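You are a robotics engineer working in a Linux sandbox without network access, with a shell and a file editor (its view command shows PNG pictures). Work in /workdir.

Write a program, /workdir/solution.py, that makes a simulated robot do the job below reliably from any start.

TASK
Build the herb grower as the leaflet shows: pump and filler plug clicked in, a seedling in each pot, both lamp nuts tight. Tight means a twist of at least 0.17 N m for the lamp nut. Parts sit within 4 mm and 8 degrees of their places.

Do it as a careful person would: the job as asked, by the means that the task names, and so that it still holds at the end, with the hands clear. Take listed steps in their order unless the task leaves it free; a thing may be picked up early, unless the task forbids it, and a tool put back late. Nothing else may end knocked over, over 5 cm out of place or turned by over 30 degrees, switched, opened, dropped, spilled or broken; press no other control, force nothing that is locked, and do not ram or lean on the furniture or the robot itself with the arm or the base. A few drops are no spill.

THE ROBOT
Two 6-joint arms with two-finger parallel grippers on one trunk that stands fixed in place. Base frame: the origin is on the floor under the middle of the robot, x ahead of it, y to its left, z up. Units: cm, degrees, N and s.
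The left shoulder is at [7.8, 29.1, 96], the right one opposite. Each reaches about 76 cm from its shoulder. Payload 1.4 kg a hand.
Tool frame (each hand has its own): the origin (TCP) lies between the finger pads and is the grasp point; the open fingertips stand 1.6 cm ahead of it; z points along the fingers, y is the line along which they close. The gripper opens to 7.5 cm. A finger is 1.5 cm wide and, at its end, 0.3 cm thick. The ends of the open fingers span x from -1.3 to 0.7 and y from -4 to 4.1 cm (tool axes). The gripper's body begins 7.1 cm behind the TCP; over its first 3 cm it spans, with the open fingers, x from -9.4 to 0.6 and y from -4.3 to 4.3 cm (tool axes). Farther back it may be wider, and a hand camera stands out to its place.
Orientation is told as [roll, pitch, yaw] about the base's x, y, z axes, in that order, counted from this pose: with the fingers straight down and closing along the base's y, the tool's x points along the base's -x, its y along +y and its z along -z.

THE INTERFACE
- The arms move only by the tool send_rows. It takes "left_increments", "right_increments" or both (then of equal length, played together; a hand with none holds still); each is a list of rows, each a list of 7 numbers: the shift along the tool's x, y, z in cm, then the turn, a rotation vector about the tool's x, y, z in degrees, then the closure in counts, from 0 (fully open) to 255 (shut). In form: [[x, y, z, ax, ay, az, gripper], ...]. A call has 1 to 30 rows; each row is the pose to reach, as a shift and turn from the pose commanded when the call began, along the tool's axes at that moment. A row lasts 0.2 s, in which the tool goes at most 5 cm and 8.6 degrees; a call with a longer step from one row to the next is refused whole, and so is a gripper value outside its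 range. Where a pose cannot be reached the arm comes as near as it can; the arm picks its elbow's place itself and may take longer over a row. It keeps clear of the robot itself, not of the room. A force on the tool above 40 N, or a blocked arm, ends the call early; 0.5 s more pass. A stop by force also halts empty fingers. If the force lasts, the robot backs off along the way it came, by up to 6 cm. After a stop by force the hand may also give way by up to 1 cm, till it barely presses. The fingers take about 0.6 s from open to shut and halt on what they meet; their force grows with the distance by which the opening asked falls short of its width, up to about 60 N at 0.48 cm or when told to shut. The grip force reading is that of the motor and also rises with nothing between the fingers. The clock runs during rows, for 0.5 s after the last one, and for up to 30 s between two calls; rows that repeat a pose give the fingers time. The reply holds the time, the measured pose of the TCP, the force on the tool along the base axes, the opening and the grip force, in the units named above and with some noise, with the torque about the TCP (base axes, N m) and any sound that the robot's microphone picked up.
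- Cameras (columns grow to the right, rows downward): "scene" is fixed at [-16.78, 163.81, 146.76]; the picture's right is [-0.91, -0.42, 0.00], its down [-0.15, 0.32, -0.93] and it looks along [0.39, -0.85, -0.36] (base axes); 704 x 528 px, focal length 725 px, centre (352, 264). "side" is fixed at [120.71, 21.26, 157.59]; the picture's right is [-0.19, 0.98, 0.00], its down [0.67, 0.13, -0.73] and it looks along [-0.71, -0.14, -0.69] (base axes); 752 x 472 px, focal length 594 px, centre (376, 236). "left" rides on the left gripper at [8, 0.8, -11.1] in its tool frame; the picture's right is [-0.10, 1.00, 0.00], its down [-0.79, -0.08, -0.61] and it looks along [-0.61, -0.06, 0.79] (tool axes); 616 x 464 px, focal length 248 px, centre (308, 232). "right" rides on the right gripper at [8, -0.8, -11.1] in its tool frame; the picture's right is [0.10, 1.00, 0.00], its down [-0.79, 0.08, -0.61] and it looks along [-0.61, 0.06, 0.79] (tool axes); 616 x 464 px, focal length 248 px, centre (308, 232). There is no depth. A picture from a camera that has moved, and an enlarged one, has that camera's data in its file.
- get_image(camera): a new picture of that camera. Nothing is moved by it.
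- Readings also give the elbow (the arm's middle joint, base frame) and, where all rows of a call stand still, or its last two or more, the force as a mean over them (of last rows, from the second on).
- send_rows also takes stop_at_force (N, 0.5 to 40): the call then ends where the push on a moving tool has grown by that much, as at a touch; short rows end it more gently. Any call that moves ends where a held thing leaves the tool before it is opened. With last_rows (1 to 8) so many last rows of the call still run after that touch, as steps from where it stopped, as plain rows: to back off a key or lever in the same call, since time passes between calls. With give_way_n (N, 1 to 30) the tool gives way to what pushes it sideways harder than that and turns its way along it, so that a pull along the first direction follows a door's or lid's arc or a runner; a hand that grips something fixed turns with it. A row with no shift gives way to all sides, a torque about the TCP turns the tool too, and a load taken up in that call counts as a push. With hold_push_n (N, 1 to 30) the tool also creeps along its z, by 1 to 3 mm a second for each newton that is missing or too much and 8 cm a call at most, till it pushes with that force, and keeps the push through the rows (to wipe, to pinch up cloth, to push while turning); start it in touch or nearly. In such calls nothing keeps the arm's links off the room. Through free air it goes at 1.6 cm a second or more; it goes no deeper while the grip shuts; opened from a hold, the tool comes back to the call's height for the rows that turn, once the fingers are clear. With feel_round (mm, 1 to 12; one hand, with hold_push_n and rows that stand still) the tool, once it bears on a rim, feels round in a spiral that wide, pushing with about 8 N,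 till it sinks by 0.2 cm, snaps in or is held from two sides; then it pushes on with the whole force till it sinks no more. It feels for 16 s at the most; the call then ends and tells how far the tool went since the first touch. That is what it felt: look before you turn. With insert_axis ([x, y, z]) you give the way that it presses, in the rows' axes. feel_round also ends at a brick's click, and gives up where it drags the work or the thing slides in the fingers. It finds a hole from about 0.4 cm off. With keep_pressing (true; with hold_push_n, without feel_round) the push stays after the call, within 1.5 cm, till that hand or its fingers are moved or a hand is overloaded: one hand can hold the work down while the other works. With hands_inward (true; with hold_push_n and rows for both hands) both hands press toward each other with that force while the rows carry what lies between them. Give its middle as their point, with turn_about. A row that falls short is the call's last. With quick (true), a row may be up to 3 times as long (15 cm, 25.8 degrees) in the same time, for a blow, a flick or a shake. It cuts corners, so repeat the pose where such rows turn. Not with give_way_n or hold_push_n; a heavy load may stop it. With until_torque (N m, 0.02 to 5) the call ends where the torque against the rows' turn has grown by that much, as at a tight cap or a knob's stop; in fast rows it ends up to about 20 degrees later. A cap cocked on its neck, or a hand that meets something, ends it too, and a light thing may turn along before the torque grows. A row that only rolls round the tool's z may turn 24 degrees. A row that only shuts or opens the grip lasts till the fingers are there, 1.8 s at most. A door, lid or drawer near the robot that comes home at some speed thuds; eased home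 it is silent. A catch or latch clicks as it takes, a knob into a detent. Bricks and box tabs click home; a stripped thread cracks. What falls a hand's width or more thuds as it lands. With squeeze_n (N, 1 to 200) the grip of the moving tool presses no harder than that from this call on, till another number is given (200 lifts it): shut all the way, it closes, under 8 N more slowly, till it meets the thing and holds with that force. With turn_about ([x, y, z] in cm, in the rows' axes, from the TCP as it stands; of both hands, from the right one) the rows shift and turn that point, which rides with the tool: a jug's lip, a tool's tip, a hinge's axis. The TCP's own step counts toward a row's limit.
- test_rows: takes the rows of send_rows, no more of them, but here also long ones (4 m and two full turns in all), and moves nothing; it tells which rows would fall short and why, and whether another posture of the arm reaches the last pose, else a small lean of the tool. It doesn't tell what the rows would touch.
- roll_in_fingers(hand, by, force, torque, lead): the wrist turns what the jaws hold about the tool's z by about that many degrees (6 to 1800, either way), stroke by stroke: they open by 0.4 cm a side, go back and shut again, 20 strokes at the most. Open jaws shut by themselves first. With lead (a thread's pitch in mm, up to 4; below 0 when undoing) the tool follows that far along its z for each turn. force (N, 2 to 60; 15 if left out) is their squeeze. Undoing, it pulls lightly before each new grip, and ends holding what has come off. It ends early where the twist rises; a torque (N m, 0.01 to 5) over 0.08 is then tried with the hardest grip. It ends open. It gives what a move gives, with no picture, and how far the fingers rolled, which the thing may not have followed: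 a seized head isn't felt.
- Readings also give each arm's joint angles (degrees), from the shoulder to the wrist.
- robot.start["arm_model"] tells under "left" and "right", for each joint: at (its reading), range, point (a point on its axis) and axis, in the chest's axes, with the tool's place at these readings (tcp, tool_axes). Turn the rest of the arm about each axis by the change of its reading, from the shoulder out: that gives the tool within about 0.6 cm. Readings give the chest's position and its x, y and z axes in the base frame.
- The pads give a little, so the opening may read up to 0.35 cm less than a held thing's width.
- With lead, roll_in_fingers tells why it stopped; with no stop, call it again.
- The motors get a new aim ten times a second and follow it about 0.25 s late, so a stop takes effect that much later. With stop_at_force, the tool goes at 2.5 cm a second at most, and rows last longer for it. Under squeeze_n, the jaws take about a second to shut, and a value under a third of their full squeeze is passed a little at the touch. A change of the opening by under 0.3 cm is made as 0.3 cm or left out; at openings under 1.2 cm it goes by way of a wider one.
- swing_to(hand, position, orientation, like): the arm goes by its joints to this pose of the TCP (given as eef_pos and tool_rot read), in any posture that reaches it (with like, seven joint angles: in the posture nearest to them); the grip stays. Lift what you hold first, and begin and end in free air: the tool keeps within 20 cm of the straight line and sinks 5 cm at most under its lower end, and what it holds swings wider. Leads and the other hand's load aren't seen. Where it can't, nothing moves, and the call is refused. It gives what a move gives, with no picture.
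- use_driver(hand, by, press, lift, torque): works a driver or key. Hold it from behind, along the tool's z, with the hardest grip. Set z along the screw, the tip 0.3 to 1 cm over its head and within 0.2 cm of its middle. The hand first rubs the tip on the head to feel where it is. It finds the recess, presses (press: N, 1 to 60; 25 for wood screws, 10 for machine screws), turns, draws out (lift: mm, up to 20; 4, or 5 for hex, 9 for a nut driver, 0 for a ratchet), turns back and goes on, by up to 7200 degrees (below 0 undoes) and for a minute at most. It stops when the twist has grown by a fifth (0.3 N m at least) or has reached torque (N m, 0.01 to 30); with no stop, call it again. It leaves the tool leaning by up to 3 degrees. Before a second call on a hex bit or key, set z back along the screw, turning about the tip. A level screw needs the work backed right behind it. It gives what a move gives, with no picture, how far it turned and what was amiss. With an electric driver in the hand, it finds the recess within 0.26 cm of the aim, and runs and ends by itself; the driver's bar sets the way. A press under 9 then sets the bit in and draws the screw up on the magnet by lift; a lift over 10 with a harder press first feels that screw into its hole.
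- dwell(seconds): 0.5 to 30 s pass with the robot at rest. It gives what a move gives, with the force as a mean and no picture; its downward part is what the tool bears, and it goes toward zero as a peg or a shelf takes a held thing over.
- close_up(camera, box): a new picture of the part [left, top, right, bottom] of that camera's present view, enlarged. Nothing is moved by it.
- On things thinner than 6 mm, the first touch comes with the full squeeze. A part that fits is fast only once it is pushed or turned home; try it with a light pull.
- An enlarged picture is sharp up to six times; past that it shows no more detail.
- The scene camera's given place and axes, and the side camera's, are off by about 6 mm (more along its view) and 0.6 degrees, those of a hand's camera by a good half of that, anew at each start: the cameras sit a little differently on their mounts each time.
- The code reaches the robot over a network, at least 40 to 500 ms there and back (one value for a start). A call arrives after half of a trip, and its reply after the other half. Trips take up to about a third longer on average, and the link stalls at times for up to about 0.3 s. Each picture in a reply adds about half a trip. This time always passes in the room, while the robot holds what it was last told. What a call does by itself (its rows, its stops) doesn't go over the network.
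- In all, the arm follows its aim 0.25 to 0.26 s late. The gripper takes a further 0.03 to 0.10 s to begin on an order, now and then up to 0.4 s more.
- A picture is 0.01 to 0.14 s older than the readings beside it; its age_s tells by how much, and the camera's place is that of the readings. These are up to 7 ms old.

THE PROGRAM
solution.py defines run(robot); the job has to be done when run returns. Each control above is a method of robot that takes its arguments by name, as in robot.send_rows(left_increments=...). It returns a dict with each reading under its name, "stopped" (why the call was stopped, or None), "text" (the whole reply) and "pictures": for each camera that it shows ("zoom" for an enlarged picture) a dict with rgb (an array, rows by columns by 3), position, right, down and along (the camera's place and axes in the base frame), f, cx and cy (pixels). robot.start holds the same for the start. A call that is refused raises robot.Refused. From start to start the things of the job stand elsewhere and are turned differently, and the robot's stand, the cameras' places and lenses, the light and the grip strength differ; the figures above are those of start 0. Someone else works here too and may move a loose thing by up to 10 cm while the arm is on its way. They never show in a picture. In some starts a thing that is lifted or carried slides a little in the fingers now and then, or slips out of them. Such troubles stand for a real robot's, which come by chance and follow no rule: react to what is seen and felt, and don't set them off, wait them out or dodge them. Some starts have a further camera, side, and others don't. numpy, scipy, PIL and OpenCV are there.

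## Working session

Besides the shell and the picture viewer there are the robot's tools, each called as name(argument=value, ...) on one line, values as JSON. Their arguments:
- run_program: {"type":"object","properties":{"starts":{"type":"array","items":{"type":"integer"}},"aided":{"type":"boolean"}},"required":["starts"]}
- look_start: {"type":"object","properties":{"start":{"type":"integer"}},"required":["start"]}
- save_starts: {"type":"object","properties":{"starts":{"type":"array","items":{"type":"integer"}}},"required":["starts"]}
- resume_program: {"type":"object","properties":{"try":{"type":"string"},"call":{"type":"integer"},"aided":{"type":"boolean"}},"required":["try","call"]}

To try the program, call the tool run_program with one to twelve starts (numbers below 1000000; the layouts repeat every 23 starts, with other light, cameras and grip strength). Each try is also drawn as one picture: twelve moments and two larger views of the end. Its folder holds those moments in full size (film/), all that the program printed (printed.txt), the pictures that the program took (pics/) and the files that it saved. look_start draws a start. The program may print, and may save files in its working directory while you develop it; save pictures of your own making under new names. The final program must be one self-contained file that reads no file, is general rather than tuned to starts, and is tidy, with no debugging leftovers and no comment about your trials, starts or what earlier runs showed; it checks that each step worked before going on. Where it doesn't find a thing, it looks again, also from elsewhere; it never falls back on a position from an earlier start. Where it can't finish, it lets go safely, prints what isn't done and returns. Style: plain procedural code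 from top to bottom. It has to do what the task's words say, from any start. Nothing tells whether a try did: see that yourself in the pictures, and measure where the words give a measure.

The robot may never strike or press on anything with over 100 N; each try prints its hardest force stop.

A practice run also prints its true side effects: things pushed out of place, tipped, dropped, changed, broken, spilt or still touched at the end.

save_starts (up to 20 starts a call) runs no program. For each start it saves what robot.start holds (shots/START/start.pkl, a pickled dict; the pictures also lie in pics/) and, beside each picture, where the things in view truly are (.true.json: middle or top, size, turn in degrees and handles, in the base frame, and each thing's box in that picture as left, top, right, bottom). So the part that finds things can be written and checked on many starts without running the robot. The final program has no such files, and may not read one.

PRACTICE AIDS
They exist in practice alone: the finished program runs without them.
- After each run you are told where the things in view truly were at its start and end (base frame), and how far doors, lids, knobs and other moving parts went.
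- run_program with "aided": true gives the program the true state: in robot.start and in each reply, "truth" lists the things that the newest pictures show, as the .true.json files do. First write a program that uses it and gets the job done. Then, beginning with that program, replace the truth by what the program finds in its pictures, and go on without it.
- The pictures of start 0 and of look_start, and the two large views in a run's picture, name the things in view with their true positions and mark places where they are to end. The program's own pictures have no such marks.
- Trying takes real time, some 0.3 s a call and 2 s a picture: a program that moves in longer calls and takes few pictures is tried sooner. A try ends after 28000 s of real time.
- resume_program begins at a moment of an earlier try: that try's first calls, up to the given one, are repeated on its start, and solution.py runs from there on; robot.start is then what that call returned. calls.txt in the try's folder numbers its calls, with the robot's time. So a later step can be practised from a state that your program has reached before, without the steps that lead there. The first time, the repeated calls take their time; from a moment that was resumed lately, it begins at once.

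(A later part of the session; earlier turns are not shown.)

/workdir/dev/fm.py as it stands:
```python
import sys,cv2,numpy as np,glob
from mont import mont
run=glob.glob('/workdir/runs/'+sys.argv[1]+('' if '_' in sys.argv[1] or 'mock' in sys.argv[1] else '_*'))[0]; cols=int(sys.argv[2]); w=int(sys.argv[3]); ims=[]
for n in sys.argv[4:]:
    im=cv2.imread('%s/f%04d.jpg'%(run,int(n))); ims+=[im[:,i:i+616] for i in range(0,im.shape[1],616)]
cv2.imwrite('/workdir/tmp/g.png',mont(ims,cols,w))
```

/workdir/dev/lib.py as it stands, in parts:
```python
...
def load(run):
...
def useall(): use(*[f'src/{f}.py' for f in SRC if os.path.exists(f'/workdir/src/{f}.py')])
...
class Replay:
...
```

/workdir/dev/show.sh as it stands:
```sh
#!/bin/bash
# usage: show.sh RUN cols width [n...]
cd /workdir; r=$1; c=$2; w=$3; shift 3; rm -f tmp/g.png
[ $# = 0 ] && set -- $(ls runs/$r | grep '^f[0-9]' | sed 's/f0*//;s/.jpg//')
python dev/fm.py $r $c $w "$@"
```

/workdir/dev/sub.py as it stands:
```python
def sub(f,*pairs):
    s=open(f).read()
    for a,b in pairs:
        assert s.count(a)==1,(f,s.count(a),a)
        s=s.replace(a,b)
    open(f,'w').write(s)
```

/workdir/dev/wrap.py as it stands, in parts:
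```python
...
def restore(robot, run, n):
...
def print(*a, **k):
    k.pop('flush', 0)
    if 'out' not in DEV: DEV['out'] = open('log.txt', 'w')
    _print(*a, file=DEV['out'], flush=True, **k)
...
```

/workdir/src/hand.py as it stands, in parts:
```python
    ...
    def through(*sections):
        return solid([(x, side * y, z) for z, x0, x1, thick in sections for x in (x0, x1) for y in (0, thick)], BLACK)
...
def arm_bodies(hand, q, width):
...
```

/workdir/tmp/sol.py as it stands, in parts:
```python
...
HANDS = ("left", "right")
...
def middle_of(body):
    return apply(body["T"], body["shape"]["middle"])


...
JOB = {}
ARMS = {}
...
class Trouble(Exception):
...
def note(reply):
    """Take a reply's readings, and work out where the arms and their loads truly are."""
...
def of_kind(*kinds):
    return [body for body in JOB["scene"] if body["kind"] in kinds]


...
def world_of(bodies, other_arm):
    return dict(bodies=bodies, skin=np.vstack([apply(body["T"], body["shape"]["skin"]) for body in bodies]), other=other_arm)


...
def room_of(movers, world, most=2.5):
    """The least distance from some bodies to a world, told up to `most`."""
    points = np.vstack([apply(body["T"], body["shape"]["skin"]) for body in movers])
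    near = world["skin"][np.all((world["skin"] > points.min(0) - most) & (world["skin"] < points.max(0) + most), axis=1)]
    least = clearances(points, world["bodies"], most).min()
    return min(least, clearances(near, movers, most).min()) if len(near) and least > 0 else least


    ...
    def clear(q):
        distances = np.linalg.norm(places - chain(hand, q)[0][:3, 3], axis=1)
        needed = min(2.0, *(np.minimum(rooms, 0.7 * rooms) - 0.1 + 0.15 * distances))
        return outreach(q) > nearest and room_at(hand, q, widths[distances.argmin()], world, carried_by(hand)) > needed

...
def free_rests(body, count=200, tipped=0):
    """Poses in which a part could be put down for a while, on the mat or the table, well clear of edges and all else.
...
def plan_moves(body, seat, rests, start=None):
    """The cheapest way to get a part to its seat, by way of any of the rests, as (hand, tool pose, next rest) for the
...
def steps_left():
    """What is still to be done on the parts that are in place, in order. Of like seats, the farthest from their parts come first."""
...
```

```bash
cd /workdir && dev/show.sh 051_start35 2 800 131 308; grep -h -B1 -A3 "kept holding pump" runs/05[01]_*/log.txt | grep -E "fingers" | awk '{printf "%s ", $4}'; echo; for d in runs/05[01]_*; do echo $d $(awk '/take pump/{t=$0} /kept holding pump/{f=1; sub(/.*take pump/,"",t); sub(/rest.*/,"",t); printf "| %s",t} /crosswise/{if(f){sub(/.*\[/,"");printf " X %s",$0}} /peck/{if(f)n++} /kept STEP/{if(f)printf " taps %d ",n; f=0;n=0}' $d/log.txt); done | cut -c1-260
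```

```text
2.57 2.58 2.57 2.59 2.58 2.57 2.6 2.58 2.6 2.57 2.57 2.58 2.62 2.56 2.58 2.56 2.58 2.58 2.58 2.54 2.6 2.58 2.55 2.55 2.53 2.58 2.56 
runs/050_start22 | left 18.11 [48.82 43.28 77.04] tilt 0 tool [ 0.04 0.16 -0.99] X 0.71 0.71 0. ] taps 2
runs/050_start23 | left 17.76 [43.95 41.96 77.14] tilt 0 tool [-0.01 0.08 -1. ] X -0.71 0.71 0. ] taps 5
runs/050_start24 | left 18.13 [42.26 14.65 77.03] tilt 0 tool [-0.03 -0.08 -1. ] X -0.97 0.26 0. ] taps 2
runs/050_start25 | left 18.12 [38.89 59.9 76.2 ] tilt 0 tool [ 0. 0.17 -0.99] X -0. 1. 0.] taps 8
runs/050_start26 | left 19.58 [47.77 37.87 76.98] tilt 0 tool [ 0.31 0.28 -0.91] X 0.7 0.71 0. ] taps 5
runs/050_start29 | left 18.7 [48.74 43.2 77.17] tilt 0 tool [ 0.17 0.29 -0.94] X 0.69 0.73 -0. ] taps 2
runs/050_start36 | left 17.77 [46.73 47.2 77.1 ] tilt 0 tool [ 0.02 0.08 -1. ] X -0.71 0.71 -0. ] taps 3
runs/050_start38 | left 18.16 [47.14 44.63 77.11] tilt 0 tool [ 0.02 0.08 -1. ] X -0.97 0.26 0. ] taps 3
runs/050_start39 | left 17.52 [41.52 10.48 77.09] tilt 0 tool [-0.04 -0.07 -1. ] X 0.71 0.71 0. ] taps 2
runs/050_start40 | left 18.08 [45.05 36.55 77.12] tilt 0 tool [-0.01 -0.17 -0.99] X 0.7 0.71 -0. ] taps 2
runs/050_start41 | left 17.74 [37.67 59.45 76.11] tilt 0 tool [ 0.08 0.03 -1. ] X -0.71 0.71 0. ] taps 7
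runs/050_start44 | left 17.2 [36.25 29.67 77.05] tilt 0 tool [ 0.02 -0.09 -1. ] X -1. 0. -0.] taps 4
runs/051_start27 | left 18.15 [41.78 9.49 77. ] tilt 0 tool [ 0. 0.09 -1. ] X 0.71 -0.71 -0. ] taps 25 | left 18.15 [41.78 9.49 77. ] tilt 0 tool [ 0. 0.09 -1. ] X 0.71 -0.7 -0. ] taps 25 | right 22.18 [43.97 10.99 77. ] tilt 0 tool [ 0.5 0.06 -0.87] X -0.5 0.
runs/051_start28 | left 19.21 [32.53 36.27 77.15] tilt 0 tool [ 0.2 0.16 -0.97] X -0.01 1. 0. ] taps 2
runs/051_start30 | left 17.51 [43.43 53.95 77.04] tilt 0 tool [ 0.02 0.09 -1. ] X 0.71 0.71 -0. ] taps 2
runs/051_start31 | left 17.58 [42.12 24.47 77. ] tilt 0 tool [ 0. -0.08 -1. ] X 0.71 0.71 -0. ] taps 2
runs/051_start32 | left 17.51 [41.21 9.76 77.1 ] tilt 0 tool [ 0.09 0. -1. ] X 0.71 0.71 -0. ] taps 2
runs/051_start33 | left 16.14 [41.37 7.66 77.07] tilt 0 tool [ 0. -0.08 -1. ] X -0.71 0.71 0. ] taps 5
runs/051_start34 | left 18.16 [43.34 43.82 76.99] tilt 0 tool [-0.02 -0.09 -1. ] X 0.71 -0.71 -0. ] taps 12
runs/051_start35 | left 18.14 [47.33 43.87 77.04] tilt 0 tool [-0.03 -0.09 -1. ] X 0.71 -0.71 -0. ] taps 25 | left 18.14 [47.33 43.87 77.04] tilt 0 tool [-0.03 -0.09 -1. ] X 0.71 -0.7 -0. ] taps 25 | right 22.51 [44.03 10.99 77.04] tilt 0 tool [ 0.5 0.07 -0.87
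runs/051_start37 | left 18.15 [41.35 6.21 77.03] tilt 0 tool [ 0.01 0.09 -1. ] X -0.97 0.26 -0. ] taps 2
runs/051_start42 | left 18.56 [43.22 5. 77.07] tilt 0 tool [ 0.25 -0.06 -0.97] taps 0 | left 18.56 [43.22 5. 77.07] tilt 0 tool [ 0.25 -0.06 -0.97] taps 0 | right 29.56 [43.21 26.14 77.07] tilt 0 tool [ 0.37 0.61 -0.7 ] X -0.26 0.96 0. ] taps 2
runs/051_start43 | left 18.78 [41.73 24.66 76.97] tilt 0 tool [ 0.3 -0.18 -0.94] X 0. 1. -0.] taps 2
runs/051_start69 | left 17.76 [42.12 44.72 77.11] tilt 0 tool [ 0.01 0.08 -1. ] X -0.71 0.71 0. ] taps 3
```

View /workdir/tmp/g.png

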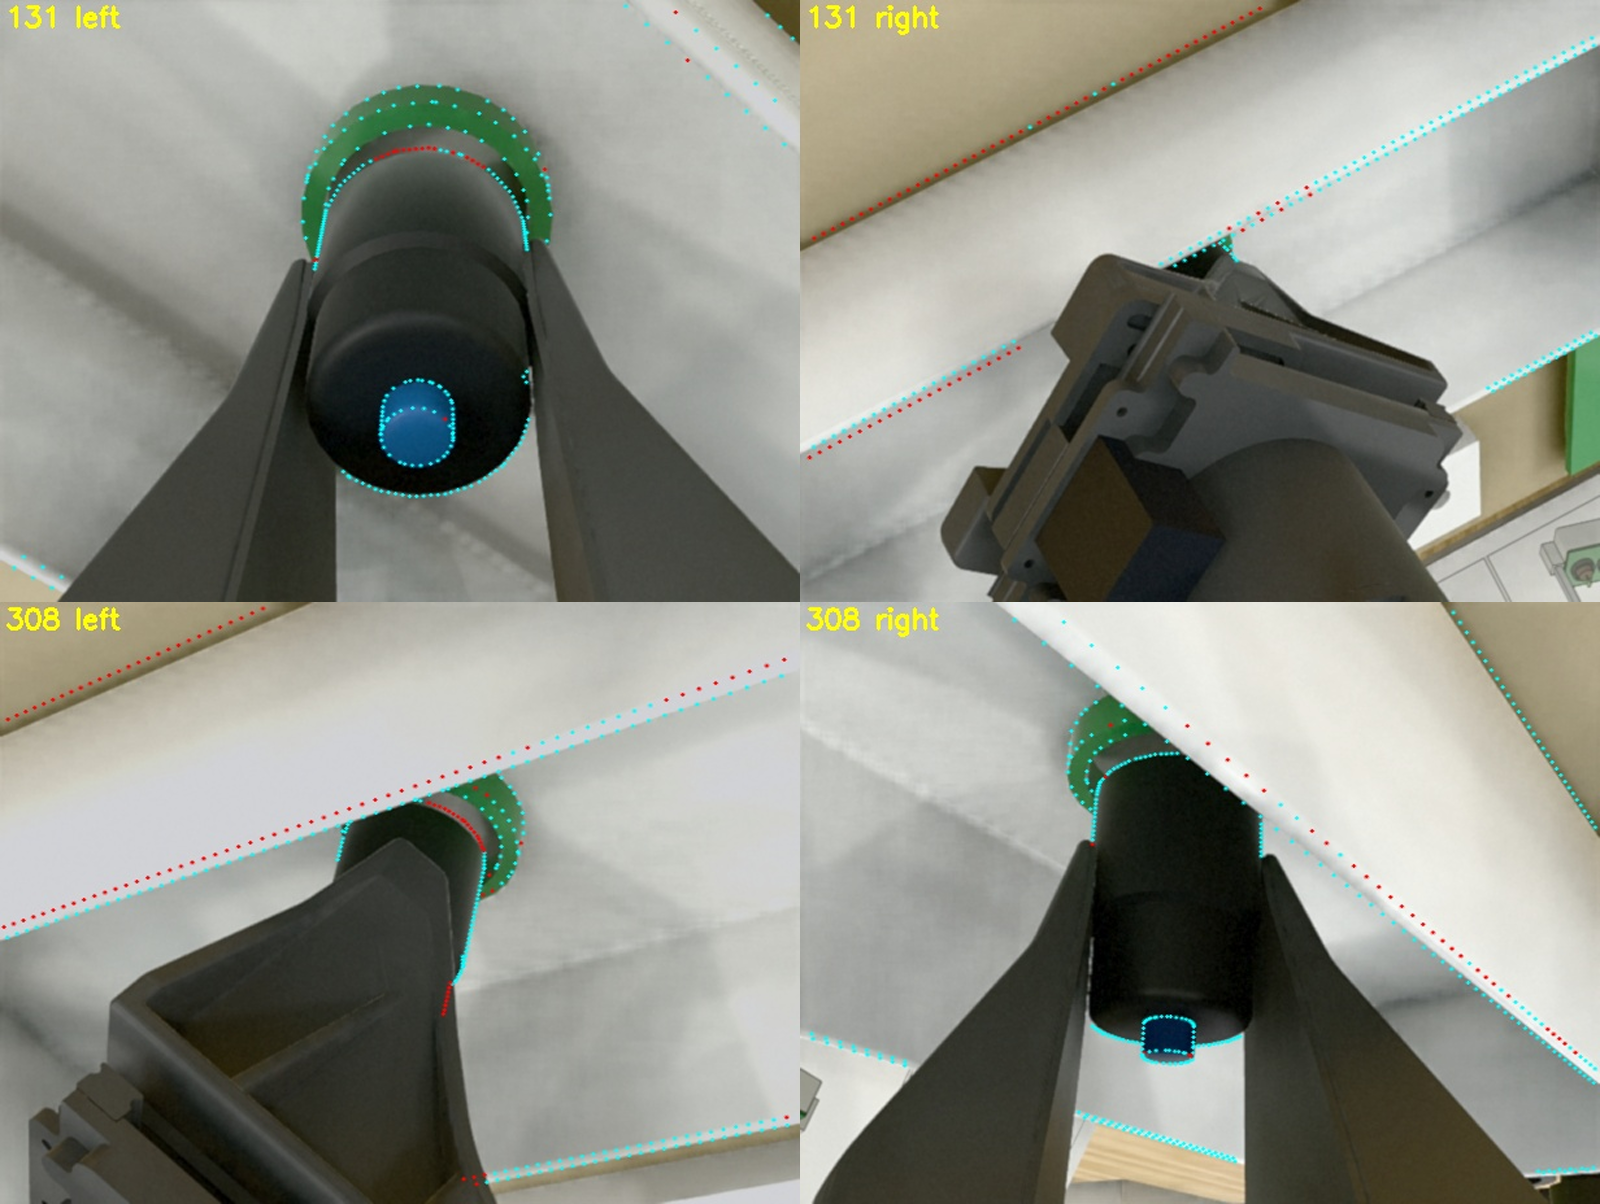

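```bash
cd /workdir && cat src/hand.py; cat > dev/t40.py <<'EOF'
# finger clearance to the tank at each pump tap
from lib import *
import re,glob
useall()
exec(open('/workdir/dev/wrap.py').read().split('_print = print')[0])
for d in sorted(glob.glob('/workdir/runs/05[01]_*')):
    run=os.path.basename(d); R=Replay(d); log=open(d+'/log.txt').read().split('\n')
    for i,l in enumerate(log):
        if 'kept holding pump' not in l: continue
        n=int(l[1:].split()[0]); R.start=[r for _,_,r in R.log[:n] if 'left_eef_pos' in r][-1]; restore(R,run,n)
        hand=[h for h in HANDS if ARMS[h]['load']][0]; out=[]
        for l2 in log[i+1:]:
            if 'kept STEP' in l2: break
            if 'peck' not in l2: continue
            m=int(l2[1:].split()[0]); note(R.log[m-1][2]); A=ARMS[hand]
            b=arm_bodies(hand,A['true'],A['width'])
            out.append((room_of(b[1:3],world_of(of_kind('tank'),[])),room_of(b[:1],world_of(of_kind('tank'),[]))))
        if out: print(run,hand,A['T'][:3,2],A['T'][:3,0],A['true'].round(),len(out),np.array(out)[:8,0],np.array(out)[:,1].min().round(2))
EOF
OMP_NUM_THREADS=1 python dev/t40.py
```

```text
# ---------------------------------------------------------------- the shape of an arm

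def finger(side):
    """One finger, from cross-sections given as (z, x from, x to, thickness); its pad lies in y = 0."""
    def through(*sections):
        return solid([(x, side * y, z) for z, x0, x1, thick in sections for x in (x0, x1) for y in (0, thick)], BLACK)
    return shape(through((1.55, -0.7, 0.4, 0.25), (0.8, -1.25, 0.7, 0.35), (-1.3, -2.65, 0.75, 0.65)),
                 through((-1.3, -2.65, 0.75, 0.65), (-5.1, -5.8, 0.9, 2.2)),
                 through((-4.0, -5.0, 0.8, 1.7), (-5.2, -9.9, 0.9, 2.2), (-7.0, -9.9, 0.9, 2.2)))


def palm(side):
    lens = pose([8.0, 0.76 * side, -11.1], turn([0, 0, 5.6 * side]) @ turn([0, -37.7, 0]))
    return shape(solid(block(5.15, 4.3, -8.3, -6.3, x=-4.3), BLACK),
                 solid(block(1.2, 1.6, -10.5, -8.3, x=-8.3), BLACK),
                 solid(block(3.0, 3.0, -19.8, -8.3, x=-4.4, bevel=1.75), BLACK),
                 solid(block(4.7, 0.6, -12.6, -11.5, x=3.3, y=0.5 * side), BLACK),
                 solid(apply(lens, block(1.2, 1.2, -2.7, -0.2)), BLACK))


FINGERS = {side: finger(side) for side in (-1, 1)}
PALMS = {hand: palm(SIDE[hand]) for hand in HANDS}
PALM_CORNERS = [(x, y, -6.3) for x in (-9.45, 0.85) for y in (-4.3, 4.3)] + [(9.1, 0, -10.6), (10.6, 0, -12.5)]
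WRIST_SHAPE = shape(solid(block(3.3, 3.6, -3.3, 4.4), BLACK), solid(block(3.5, 3.0, 3.0, 10.5, x=-6.8), BLACK))
FOREARM_SHAPE = shape(solid(block(3.5, 3.3, -4.0, 2.0, x=-2.5) + block(3.0, 3.3, 23.0, 25.0), WHITE))
UPPER_ARM_SHAPE = shape(solid(block(3.8, 4.2, -4.0, 30.0), WHITE))
TRUNK = shape(solid(block(12, 42, 78, 86, x=4), BLACK), solid(block(8, 8, 0, 78, x=2), BLACK))


def hand_bodies(hand, T, width):
    return [dict(kind="hand", shape=PALMS[hand], T=T)] + \
           [dict(kind="hand", shape=FINGERS[side], T=T @ pose([0, side * width / 2, 0])) for side in (-1, 1)]


def arm_bodies(hand, q, width):
    T, places, axes = chain(hand, q)
    bodies = hand_bodies(hand, T, width)
    for i, link in enumerate((UPPER_ARM_SHAPE, FOREARM_SHAPE, WRIST_SHAPE)):
        z = unit(places[i + 2] - places[i + 1])
        x = np.array([axes[1, 1] * z[2], -axes[1, 0] * z[2], axes[1, 0] * z[1] - axes[1, 1] * z[0]])
        bodies.append(dict(kind="arm", shape=link, T=pose(places[i + 1], np.array([x, axes[1], z]).T)))
    return bodies
050_start22 left [ 0.12 -0.14 -0.98] [-0.69  0.7  -0.19] [-26.  65.  48.  57.  -4. -19.] 2 [1.07 0.69] 2.5
050_start23 left [ 0.09  0.1  -0.99] [-0.71 -0.7  -0.14] [-19.  61.  55.  61.   7.  63.] 5 [1.15 0.85 0.95 0.85 0.75] 2.5
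050_start24 left [ 0.02  0.09 -1.  ] [-0.26 -0.96 -0.09] [-23.  65.  49.  67.   5.  98.] 2 [1.19 0.75] 2.5
050_start25 left [ 0.19 -0.01 -0.98] [-0.98  0.01 -0.19] [-26.  65.  49.  57.   4.  25.] 8 [1.27 1.16 1.18 1.15 1.17 1.19 1.17 0.7 ] 2.5
050_start26 left [ 0.31 -0.31 -0.9 ] [-0.64  0.63 -0.44] [-27.  66.  48.  41.  -8. -15.] 5 [0.99 0.94 0.94 0.85 0.54] 2.5
050_start29 left [ 0.25 -0.24 -0.94] [-0.68  0.65 -0.35] [-31.  60.  59.  41.  -5. -12.] 2 [1.06 0.59] 2.5
050_start36 left [ 0.07  0.08 -0.99] [-0.71 -0.7  -0.11] [-18.  62.  55.  61.   6.  63.] 3 [1.13 1.05 0.66] 2.5
050_start38 left [ 0.02  0.09 -1.  ] [-0.25 -0.96 -0.09] [-23.  65.  49.  67.   5.  98.] 3 [1.19 1.24 0.74] 2.5
050_start39 left [ 0.07 -0.06 -1.  ] [-0.69  0.72 -0.09] [-17.  60.  58.  57.  -2. -29.] 2 [0.89 0.63] 2.5
050_start40 left [ 0.13 -0.13 -0.98] [-0.69  0.7  -0.18] [-27.  66.  48.  57.  -3. -18.] 2 [0.81 0.48] 2.5
050_start41 left [ 0.06  0.08 -0.99] [-0.68 -0.72 -0.1 ] [-19.  63.  53.  62.   6.  65.] 7 [1.14 0.99 0.89 0.88 1.03 1.1  0.55] 2.5
050_start44 left [-0.   0.1 -1. ] [-0.  -1.  -0.1] [20. 46. 85. 48.  5. 70.] 4 [1.21 1.2  1.24 0.71] 2.5
051_start27 left [ 0.06  0.06 -1.  ] [0.7  0.71 0.09] [ -33.   62.   55.   62.    5. -101.] 25 [0.36 0.38 0.32 0.29 0.43 0.39 0.33 0.3 ] 2.5
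051_start27 left [ 0.06  0.07 -1.  ] [0.71 0.7  0.09] [ -33.   62.   56.   62.    5. -102.] 25 [0.43 0.44 0.43 0.32 0.47 0.46 0.39 0.44] 2.5
051_start27 right [ 0.43  0.25 -0.86] [-0.75 -0.42 -0.5 ] [40. 65. 52. 33. -5. -9.] 5 [0.64 0.72 0.81 0.8  0.62] 2.02
051_start28 left [ 0.25 -0.   -0.97] [-0.97  0.01 -0.25] [ 28.  23. 123.  20.  -7. -28.] 2 [1.09 0.68] 2.5
051_start30 left [ 0.05 -0.07 -1.  ] [-0.7   0.71 -0.09] [-17.  61.  56.  59.  -3. -29.] 2 [0.74 0.72] 2.5
051_start31 left [ 0.06 -0.07 -1.  ] [-0.7   0.71 -0.09] [-17.  61.  56.  58.  -3. -29.] 2 [0.65 0.67] 2.5
051_start32 left [ 0.07 -0.07 -1.  ] [-0.7   0.71 -0.1 ] [-17.  60.  59.  57.  -3. -29.] 2 [0.75 0.63] 2.5
051_start33 left [ 0.08  0.08 -0.99] [-0.71 -0.69 -0.11] [-19.  61.  56.  60.   6.  62.] 5 [1.27 1.07 1.03 0.69 0.68] 2.5
051_start34 left [ 0.05  0.05 -1.  ] [0.71 0.7  0.07] [ -32.   61.   57.   61.    4. -103.] 12 [0.77 0.4  0.4  0.34 0.61 0.67 0.31 0.6 ] 2.5
051_start35 left [ 0.03  0.03 -1.  ] [0.7  0.72 0.04] [ -32.   62.   55.   62.    2. -102.] 25 [0.42 0.43 0.38 0.44 0.39 0.38 0.35 0.38] 2.5
051_start35 left [ 0.06  0.06 -1.  ] [0.7  0.71 0.08] [ -33.   62.   56.   61.    4. -102.] 25 [0.49 0.53 0.51 0.45 0.48 0.45 0.51 0.53] 2.5
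051_start35 right [ 0.36  0.35 -0.87] [-0.61 -0.61 -0.5 ] [39. 65. 53. 32.  3.  5.] 2 [0.67 0.41] 1.75
051_start37 left [-0.02 -0.09 -1.  ] [-0.26 -0.96  0.09] [-20.  64.  53.  63.  -5.  95.] 2 [1.27 0.69] 2.5
051_start42 right [ 0.69  0.19 -0.7 ] [-0.68 -0.18 -0.71] [ 37.  57.  74.   5. -15. -16.] 2 [0.28 0.17] 1.08
051_start43 left [ 0.36 -0.   -0.93] [-0.93 -0.01 -0.36] [-32.  61.  58.  44.  11.  31.] 2 [1.15 0.72] 2.5
051_start69 left [ 0.07  0.08 -0.99] [-0.71 -0.69 -0.11] [-19.  62.  54.  61.   6.  63.] 3 [1.23 1.02 0.62] 2.5
```

```bash
cd /workdir && awk -F'[][ ]' '$2>=495 && $2<=530 || /^   draw/' runs/051_start42/log.txt | grep -v -E "home|WATCH|slip\?|fingers" | cut -c1-200; grep -c "draw" runs/05[01]_*/log.txt | tr '\n' ' '; grep -h "take bar" runs/051_*/log.txt | cut -c1-150
```

```text
[496 953s] kept holding post
[499 958s]   refit post n280 m0.93 w0.82 err [-0.1   0.04 -0.12] tilt 1.2/1 | tank n29 m0.93 w0.80 err [ 0.05 -0.15 -0.08] tilt 0.1/0 |
[503 963s]   refit post n300 m0.92 w0.84 err [ 0.02 -0.06 -0.09] tilt 1.1/1 | tank n12 m0.85 w0.68 err [ 0.03 -0.16 -0.07] tilt 0.1/0 |
[505 969s]  peck [-0.  0.] touch [ 0.01  0.05 -0.09] landed [-0.17  0.07 -1.13] [ 2.1 -0.4  0.6]
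[507 972s]  pressed 7 [ 0.05 -0.01  0.13  0.05 -0.21 -0.08] [ 1.1  0.1 -0.3] True
[511 976s]   refit post n262 m0.96 w0.96 err [ 0.02  0.02 -0.12] tilt 0.2/0 | tank n25 m0.65 w0.72 err [ 0.02 -0.24 -0.07] tilt 0.1/0 |
[511 976s] seat post [-0.03  0.18 -0.  ] [-0.01  0.13  0.1 ]
[511 976s] kept STEP
[513 976s]   refit tank n222 m0.66 w0.71 err [-0.01 -0.16 -0.06] tilt 0.1/0 |
   draw 60.1 right [ 69.53 -15.64  76.3   64.93 -15.63  76.3 ] [ 0.31  0.75 -0.59] [ 0.    0.   -9.88] [  5.  78.  42.  28.  46. 101.]
[515 997s] resync (0.775868398981205, 0.80874918425159)
[517 998s]   refit bar n462 m0.90 w0.82 err [-0.01  0.05 -0.09] tilt 0.6/0 |
[522 1006s] pulled [-0.01  0.14 -0.3  -0.25  1.79  0.13] [ 3.1 -1.   1.1]
[525 1008s]   refit bar n329 m0.91 w0.85 err [ 0.08 -0.11 -0.09] tilt 0.0/0 |
[525 1008s] TROUBLE the bar can't be drawn nearer
[525 1008s] kept STEP
[528 1020s]   refit tank n476 m0.53 w0.42 err [-0.02 -0.16 -0.08] tilt 0.1/0 |
[528 1020s] TROUBLE the bar can't be drawn nearer
[528 1020s] kept STEP
runs/050_start22/log.txt:1 runs/050_start23/log.txt:1 runs/050_start24/log.txt:1 runs/050_start25/log.txt:1 runs/050_start26/log.txt:1 runs/050_start29/log.txt:2 runs/050_start36/log.txt:1 runs/050_start38/log.txt:1 runs/050_start39/log.txt:1 runs/050_start40/log.txt:1 runs/050_start41/log.txt:1 runs/050_start44/log.txt:1 runs/051_start27/log.txt:1 runs/051_start28/log.txt:0 runs/051_start30/log.txt:1 runs/051_start31/log.txt:1 runs/051_start32/log.txt:1 runs/051_start33/log.txt:1 runs/051_start34/log.txt:1 runs/051_start35/log.txt:1 runs/051_start37/log.txt:1 runs/051_start42/log.txt:18 runs/051_start43/log.txt:1 runs/051_start69/log.txt:1 [710 1379s] take bar right 35.47 [63.28  0.04 75.56] tilt 0 tool [ 0.18  0.75 -0.64] rest False
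[533 1110s] take bar left 19.45 [50.71 50.65 75.7 ] tilt 0 tool [ 0. -0. -1.] rest False
[556 1150s] take bar left 19.45 [50.52 50.73 75.69] tilt 0 tool [ 0. -0. -1.] rest False
[502 901s] take bar right 45.23 [63.22 10.09 75.6 ] tilt 0 tool [ 0.17  0.75 -0.64] rest False
[548 1092s] take bar right 47.03 [63.25 10.13 75.56] tilt 0 tool [ 0.17  0.75 -0.64] rest False
[496 849s] take bar right 47.16 [63.38 10.22 75.66] tilt 0 tool [ 0.17  0.75 -0.64] rest False
[607 1042s] take bar right 56.65 [ 56.83 -30.08  74.75] tilt 0 tool [ 0.76  0.05 -0.64] rest False
[510 900s] take bar right 40.5 [63.62  5.28 75.63] tilt 0 tool [ 0.16  0.75 -0.64] rest False
[546 982s] take bar right 38.6 [63.86  0.31 75.56] tilt 0 tool [ 0.14  0.75 -0.64] rest False
[553 989s] take bar right 42.34 [63.97  0.21 75.56] tilt 0 tool [ 0.13  0.75 -0.64] rest False
[700 1266s] take bar right 35.82 [62.6   0.06 75.6 ] tilt 0 tool [ 0.14  0.75 -0.64] rest False
[470 835s] take bar right 34.9 [63.17 -0.03 75.6 ] tilt 0 tool [ 0.18  0.75 -0.64] rest False
[511 1021s] take bar right 32.49 [63.36 -4.8  75.53] tilt 0 tool [ 0.16  0.75 -0.64] rest False
[549 1115s] take bar right 55.38 [63.18 -4.59 75.54] tilt 0 tool [ 0.16  0.75 -0.64] rest False
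[487 911s] take bar right 40.36 [63.1   5.25 75.66] tilt 0 tool [ 0.19  0.74 -0.64] rest False
```

View /workdir/runs/051_start42/film.png

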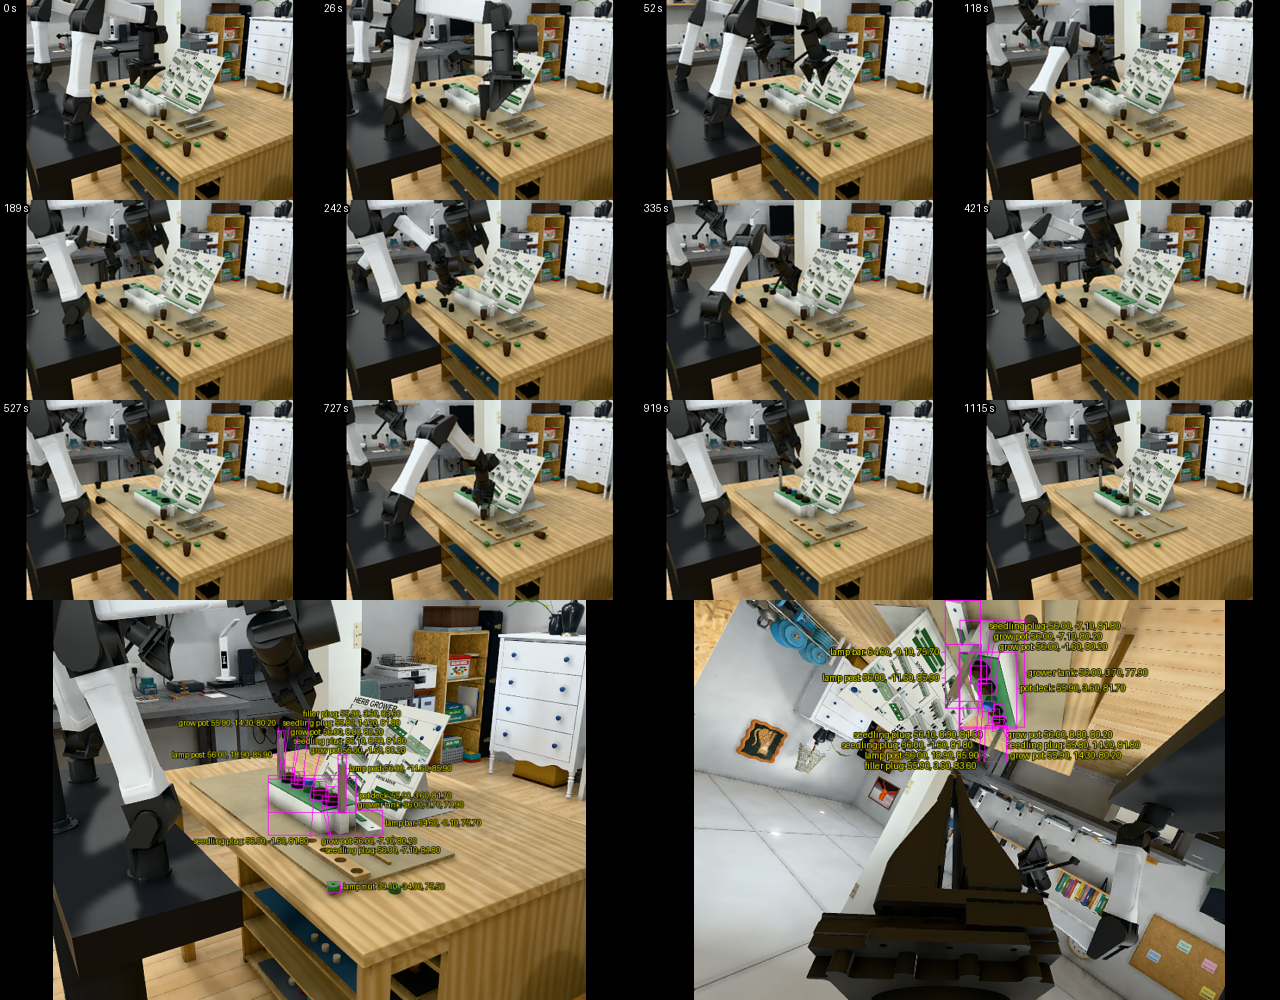

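```bash
cd /workdir && cat > dev/t41.py <<'EOF'
# plan costs at each step start: t41.py run...
from lib import *
useall()
say=lambda *a:0; truly=say; _p=print; print=lambda *a,**k:0
for d in sys.argv[1:]:
    out=[]
    for l in open(d+'/log.txt'):
        if 'kept STEP' not in l: continue
        J,A=pickle.load(open('%s/state_%d.pkl'%(d,int(l[1:].split()[0])),'rb')); JOB.clear(); JOB.update(J); ARMS.update(A)
        if JOB['attempt'] or not steps_left(): continue
        kind,host,seat,put=steps_left()[0]
        if kind=='bar': continue
        CHANCE=np.random.default_rng(0); seat=host['T']@seat
        loose=sorted((b for b in of_kind(kind) if 'seat' not in b),key=lambda b:math.dist(middle_of(b),seat[:3,3]))
        c=[p[3] for b in loose for p in [plan_moves(b,seat,[])] if p]
        if not c: c=[p[3] for b in loose[:1] for p in [plan_moves(b,seat,free_rests(b))] if p]
        out.append('%s %s'%(kind[:4],round(min(c)) if c else 'NONE'))
    _p(d[-7:],*out,flush=True)
EOF
export OMP_NUM_THREADS=1; (python dev/t41.py runs/051_start{27,28,30} & python dev/t41.py runs/051_start{42,43,69}; wait) > tmp/o1.txt 2>&1
cd dev; python - <<'EOF'
from sub import sub
sub('/workdir/src/hand.py',('through((-1.3, -2.65, 0.75, 0.65), (-5.1, -5.8, 0.9, 2.2))','through((-1.3, -3.4, 0.75, 1.2), (-5.1, -6.6, 0.9, 2.7))'))
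EOF
cd ..; (python dev/t41.py runs/051_start{27,28,30} & python dev/t41.py runs/051_start{42,43,69}; wait) > tmp/o2.txt 2>&1; cat tmp/o1.txt tmp/o2.txt | sort -s -k1,1
```

```text
start27 pump 51 deck 25 plug 18 pot 19 pot 19 pot 17 pot 25 seed 22 seed 22 seed 20 seed 24 post 47 post 43 nut 42 nut 24
start27 pump 51 deck 25 plug 19 pot 19 pot 19 pot 17 pot 25 seed 22 seed 22 seed 20 seed 24 post 47 post 43 nut 42 nut 24
start28 pump 51 deck 22 plug 17 pot 17 pot 17 pot 17 pot 17 seed 17 seed 21 seed 22 seed 24 post 41 post 45 nut 22 nut 22
start28 pump 51 deck 22 plug 17 pot 17 pot 17 pot 17 pot 17 seed 17 seed 21 seed 22 seed 24 post 41 post 45 nut 22 nut 22
start30 pump 35 deck 25 plug 18 pot 19 pot 18 pot 19 pot 19 seed 20 seed 22 seed 21 seed 23 post 54 post 44 nut 22 nut 24
start30 pump 38 deck 25 plug 18 pot 19 pot 18 pot 19 pot 19 seed 20 seed 22 seed 21 seed 23 post 54 post 44 nut 22 nut 24
start42 pump 52 deck 26 plug 21 pot 21 pot 20 pot 19 pot 20 seed 22 seed 21 seed 20 seed 24 post 44 post 44
start42 pump 53 deck 26 plug 21 pot 21 pot 20 pot 19 pot 20 seed 22 seed 21 seed 20 seed 24 post 44 post 44
start43 pump 51 deck 25 plug 20 pot 20 pot 20 pot 18 pot 19 seed 21 seed 21 seed 19 seed 20 post 43 post 46 nut 27 nut 32
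start43 pump 51 deck 25 plug 20 pot 20 pot 20 pot 18 pot 19 seed 21 seed 21 seed 19 seed 20 post 43 post 46 nut 27 nut 32
start69 pump 37 deck 25 plug 18 pot 19 pot 18 pot 18 pot 21 seed 20 seed 21 seed 20 seed 22 post 48 post 43 nut 22 nut 25
start69 pump 37 deck 25 plug 18 pot 19 pot 18 pot 18 pot 20 seed 20 seed 21 seed 20 seed 22 post 49 post 43 nut 22 nut 25
```

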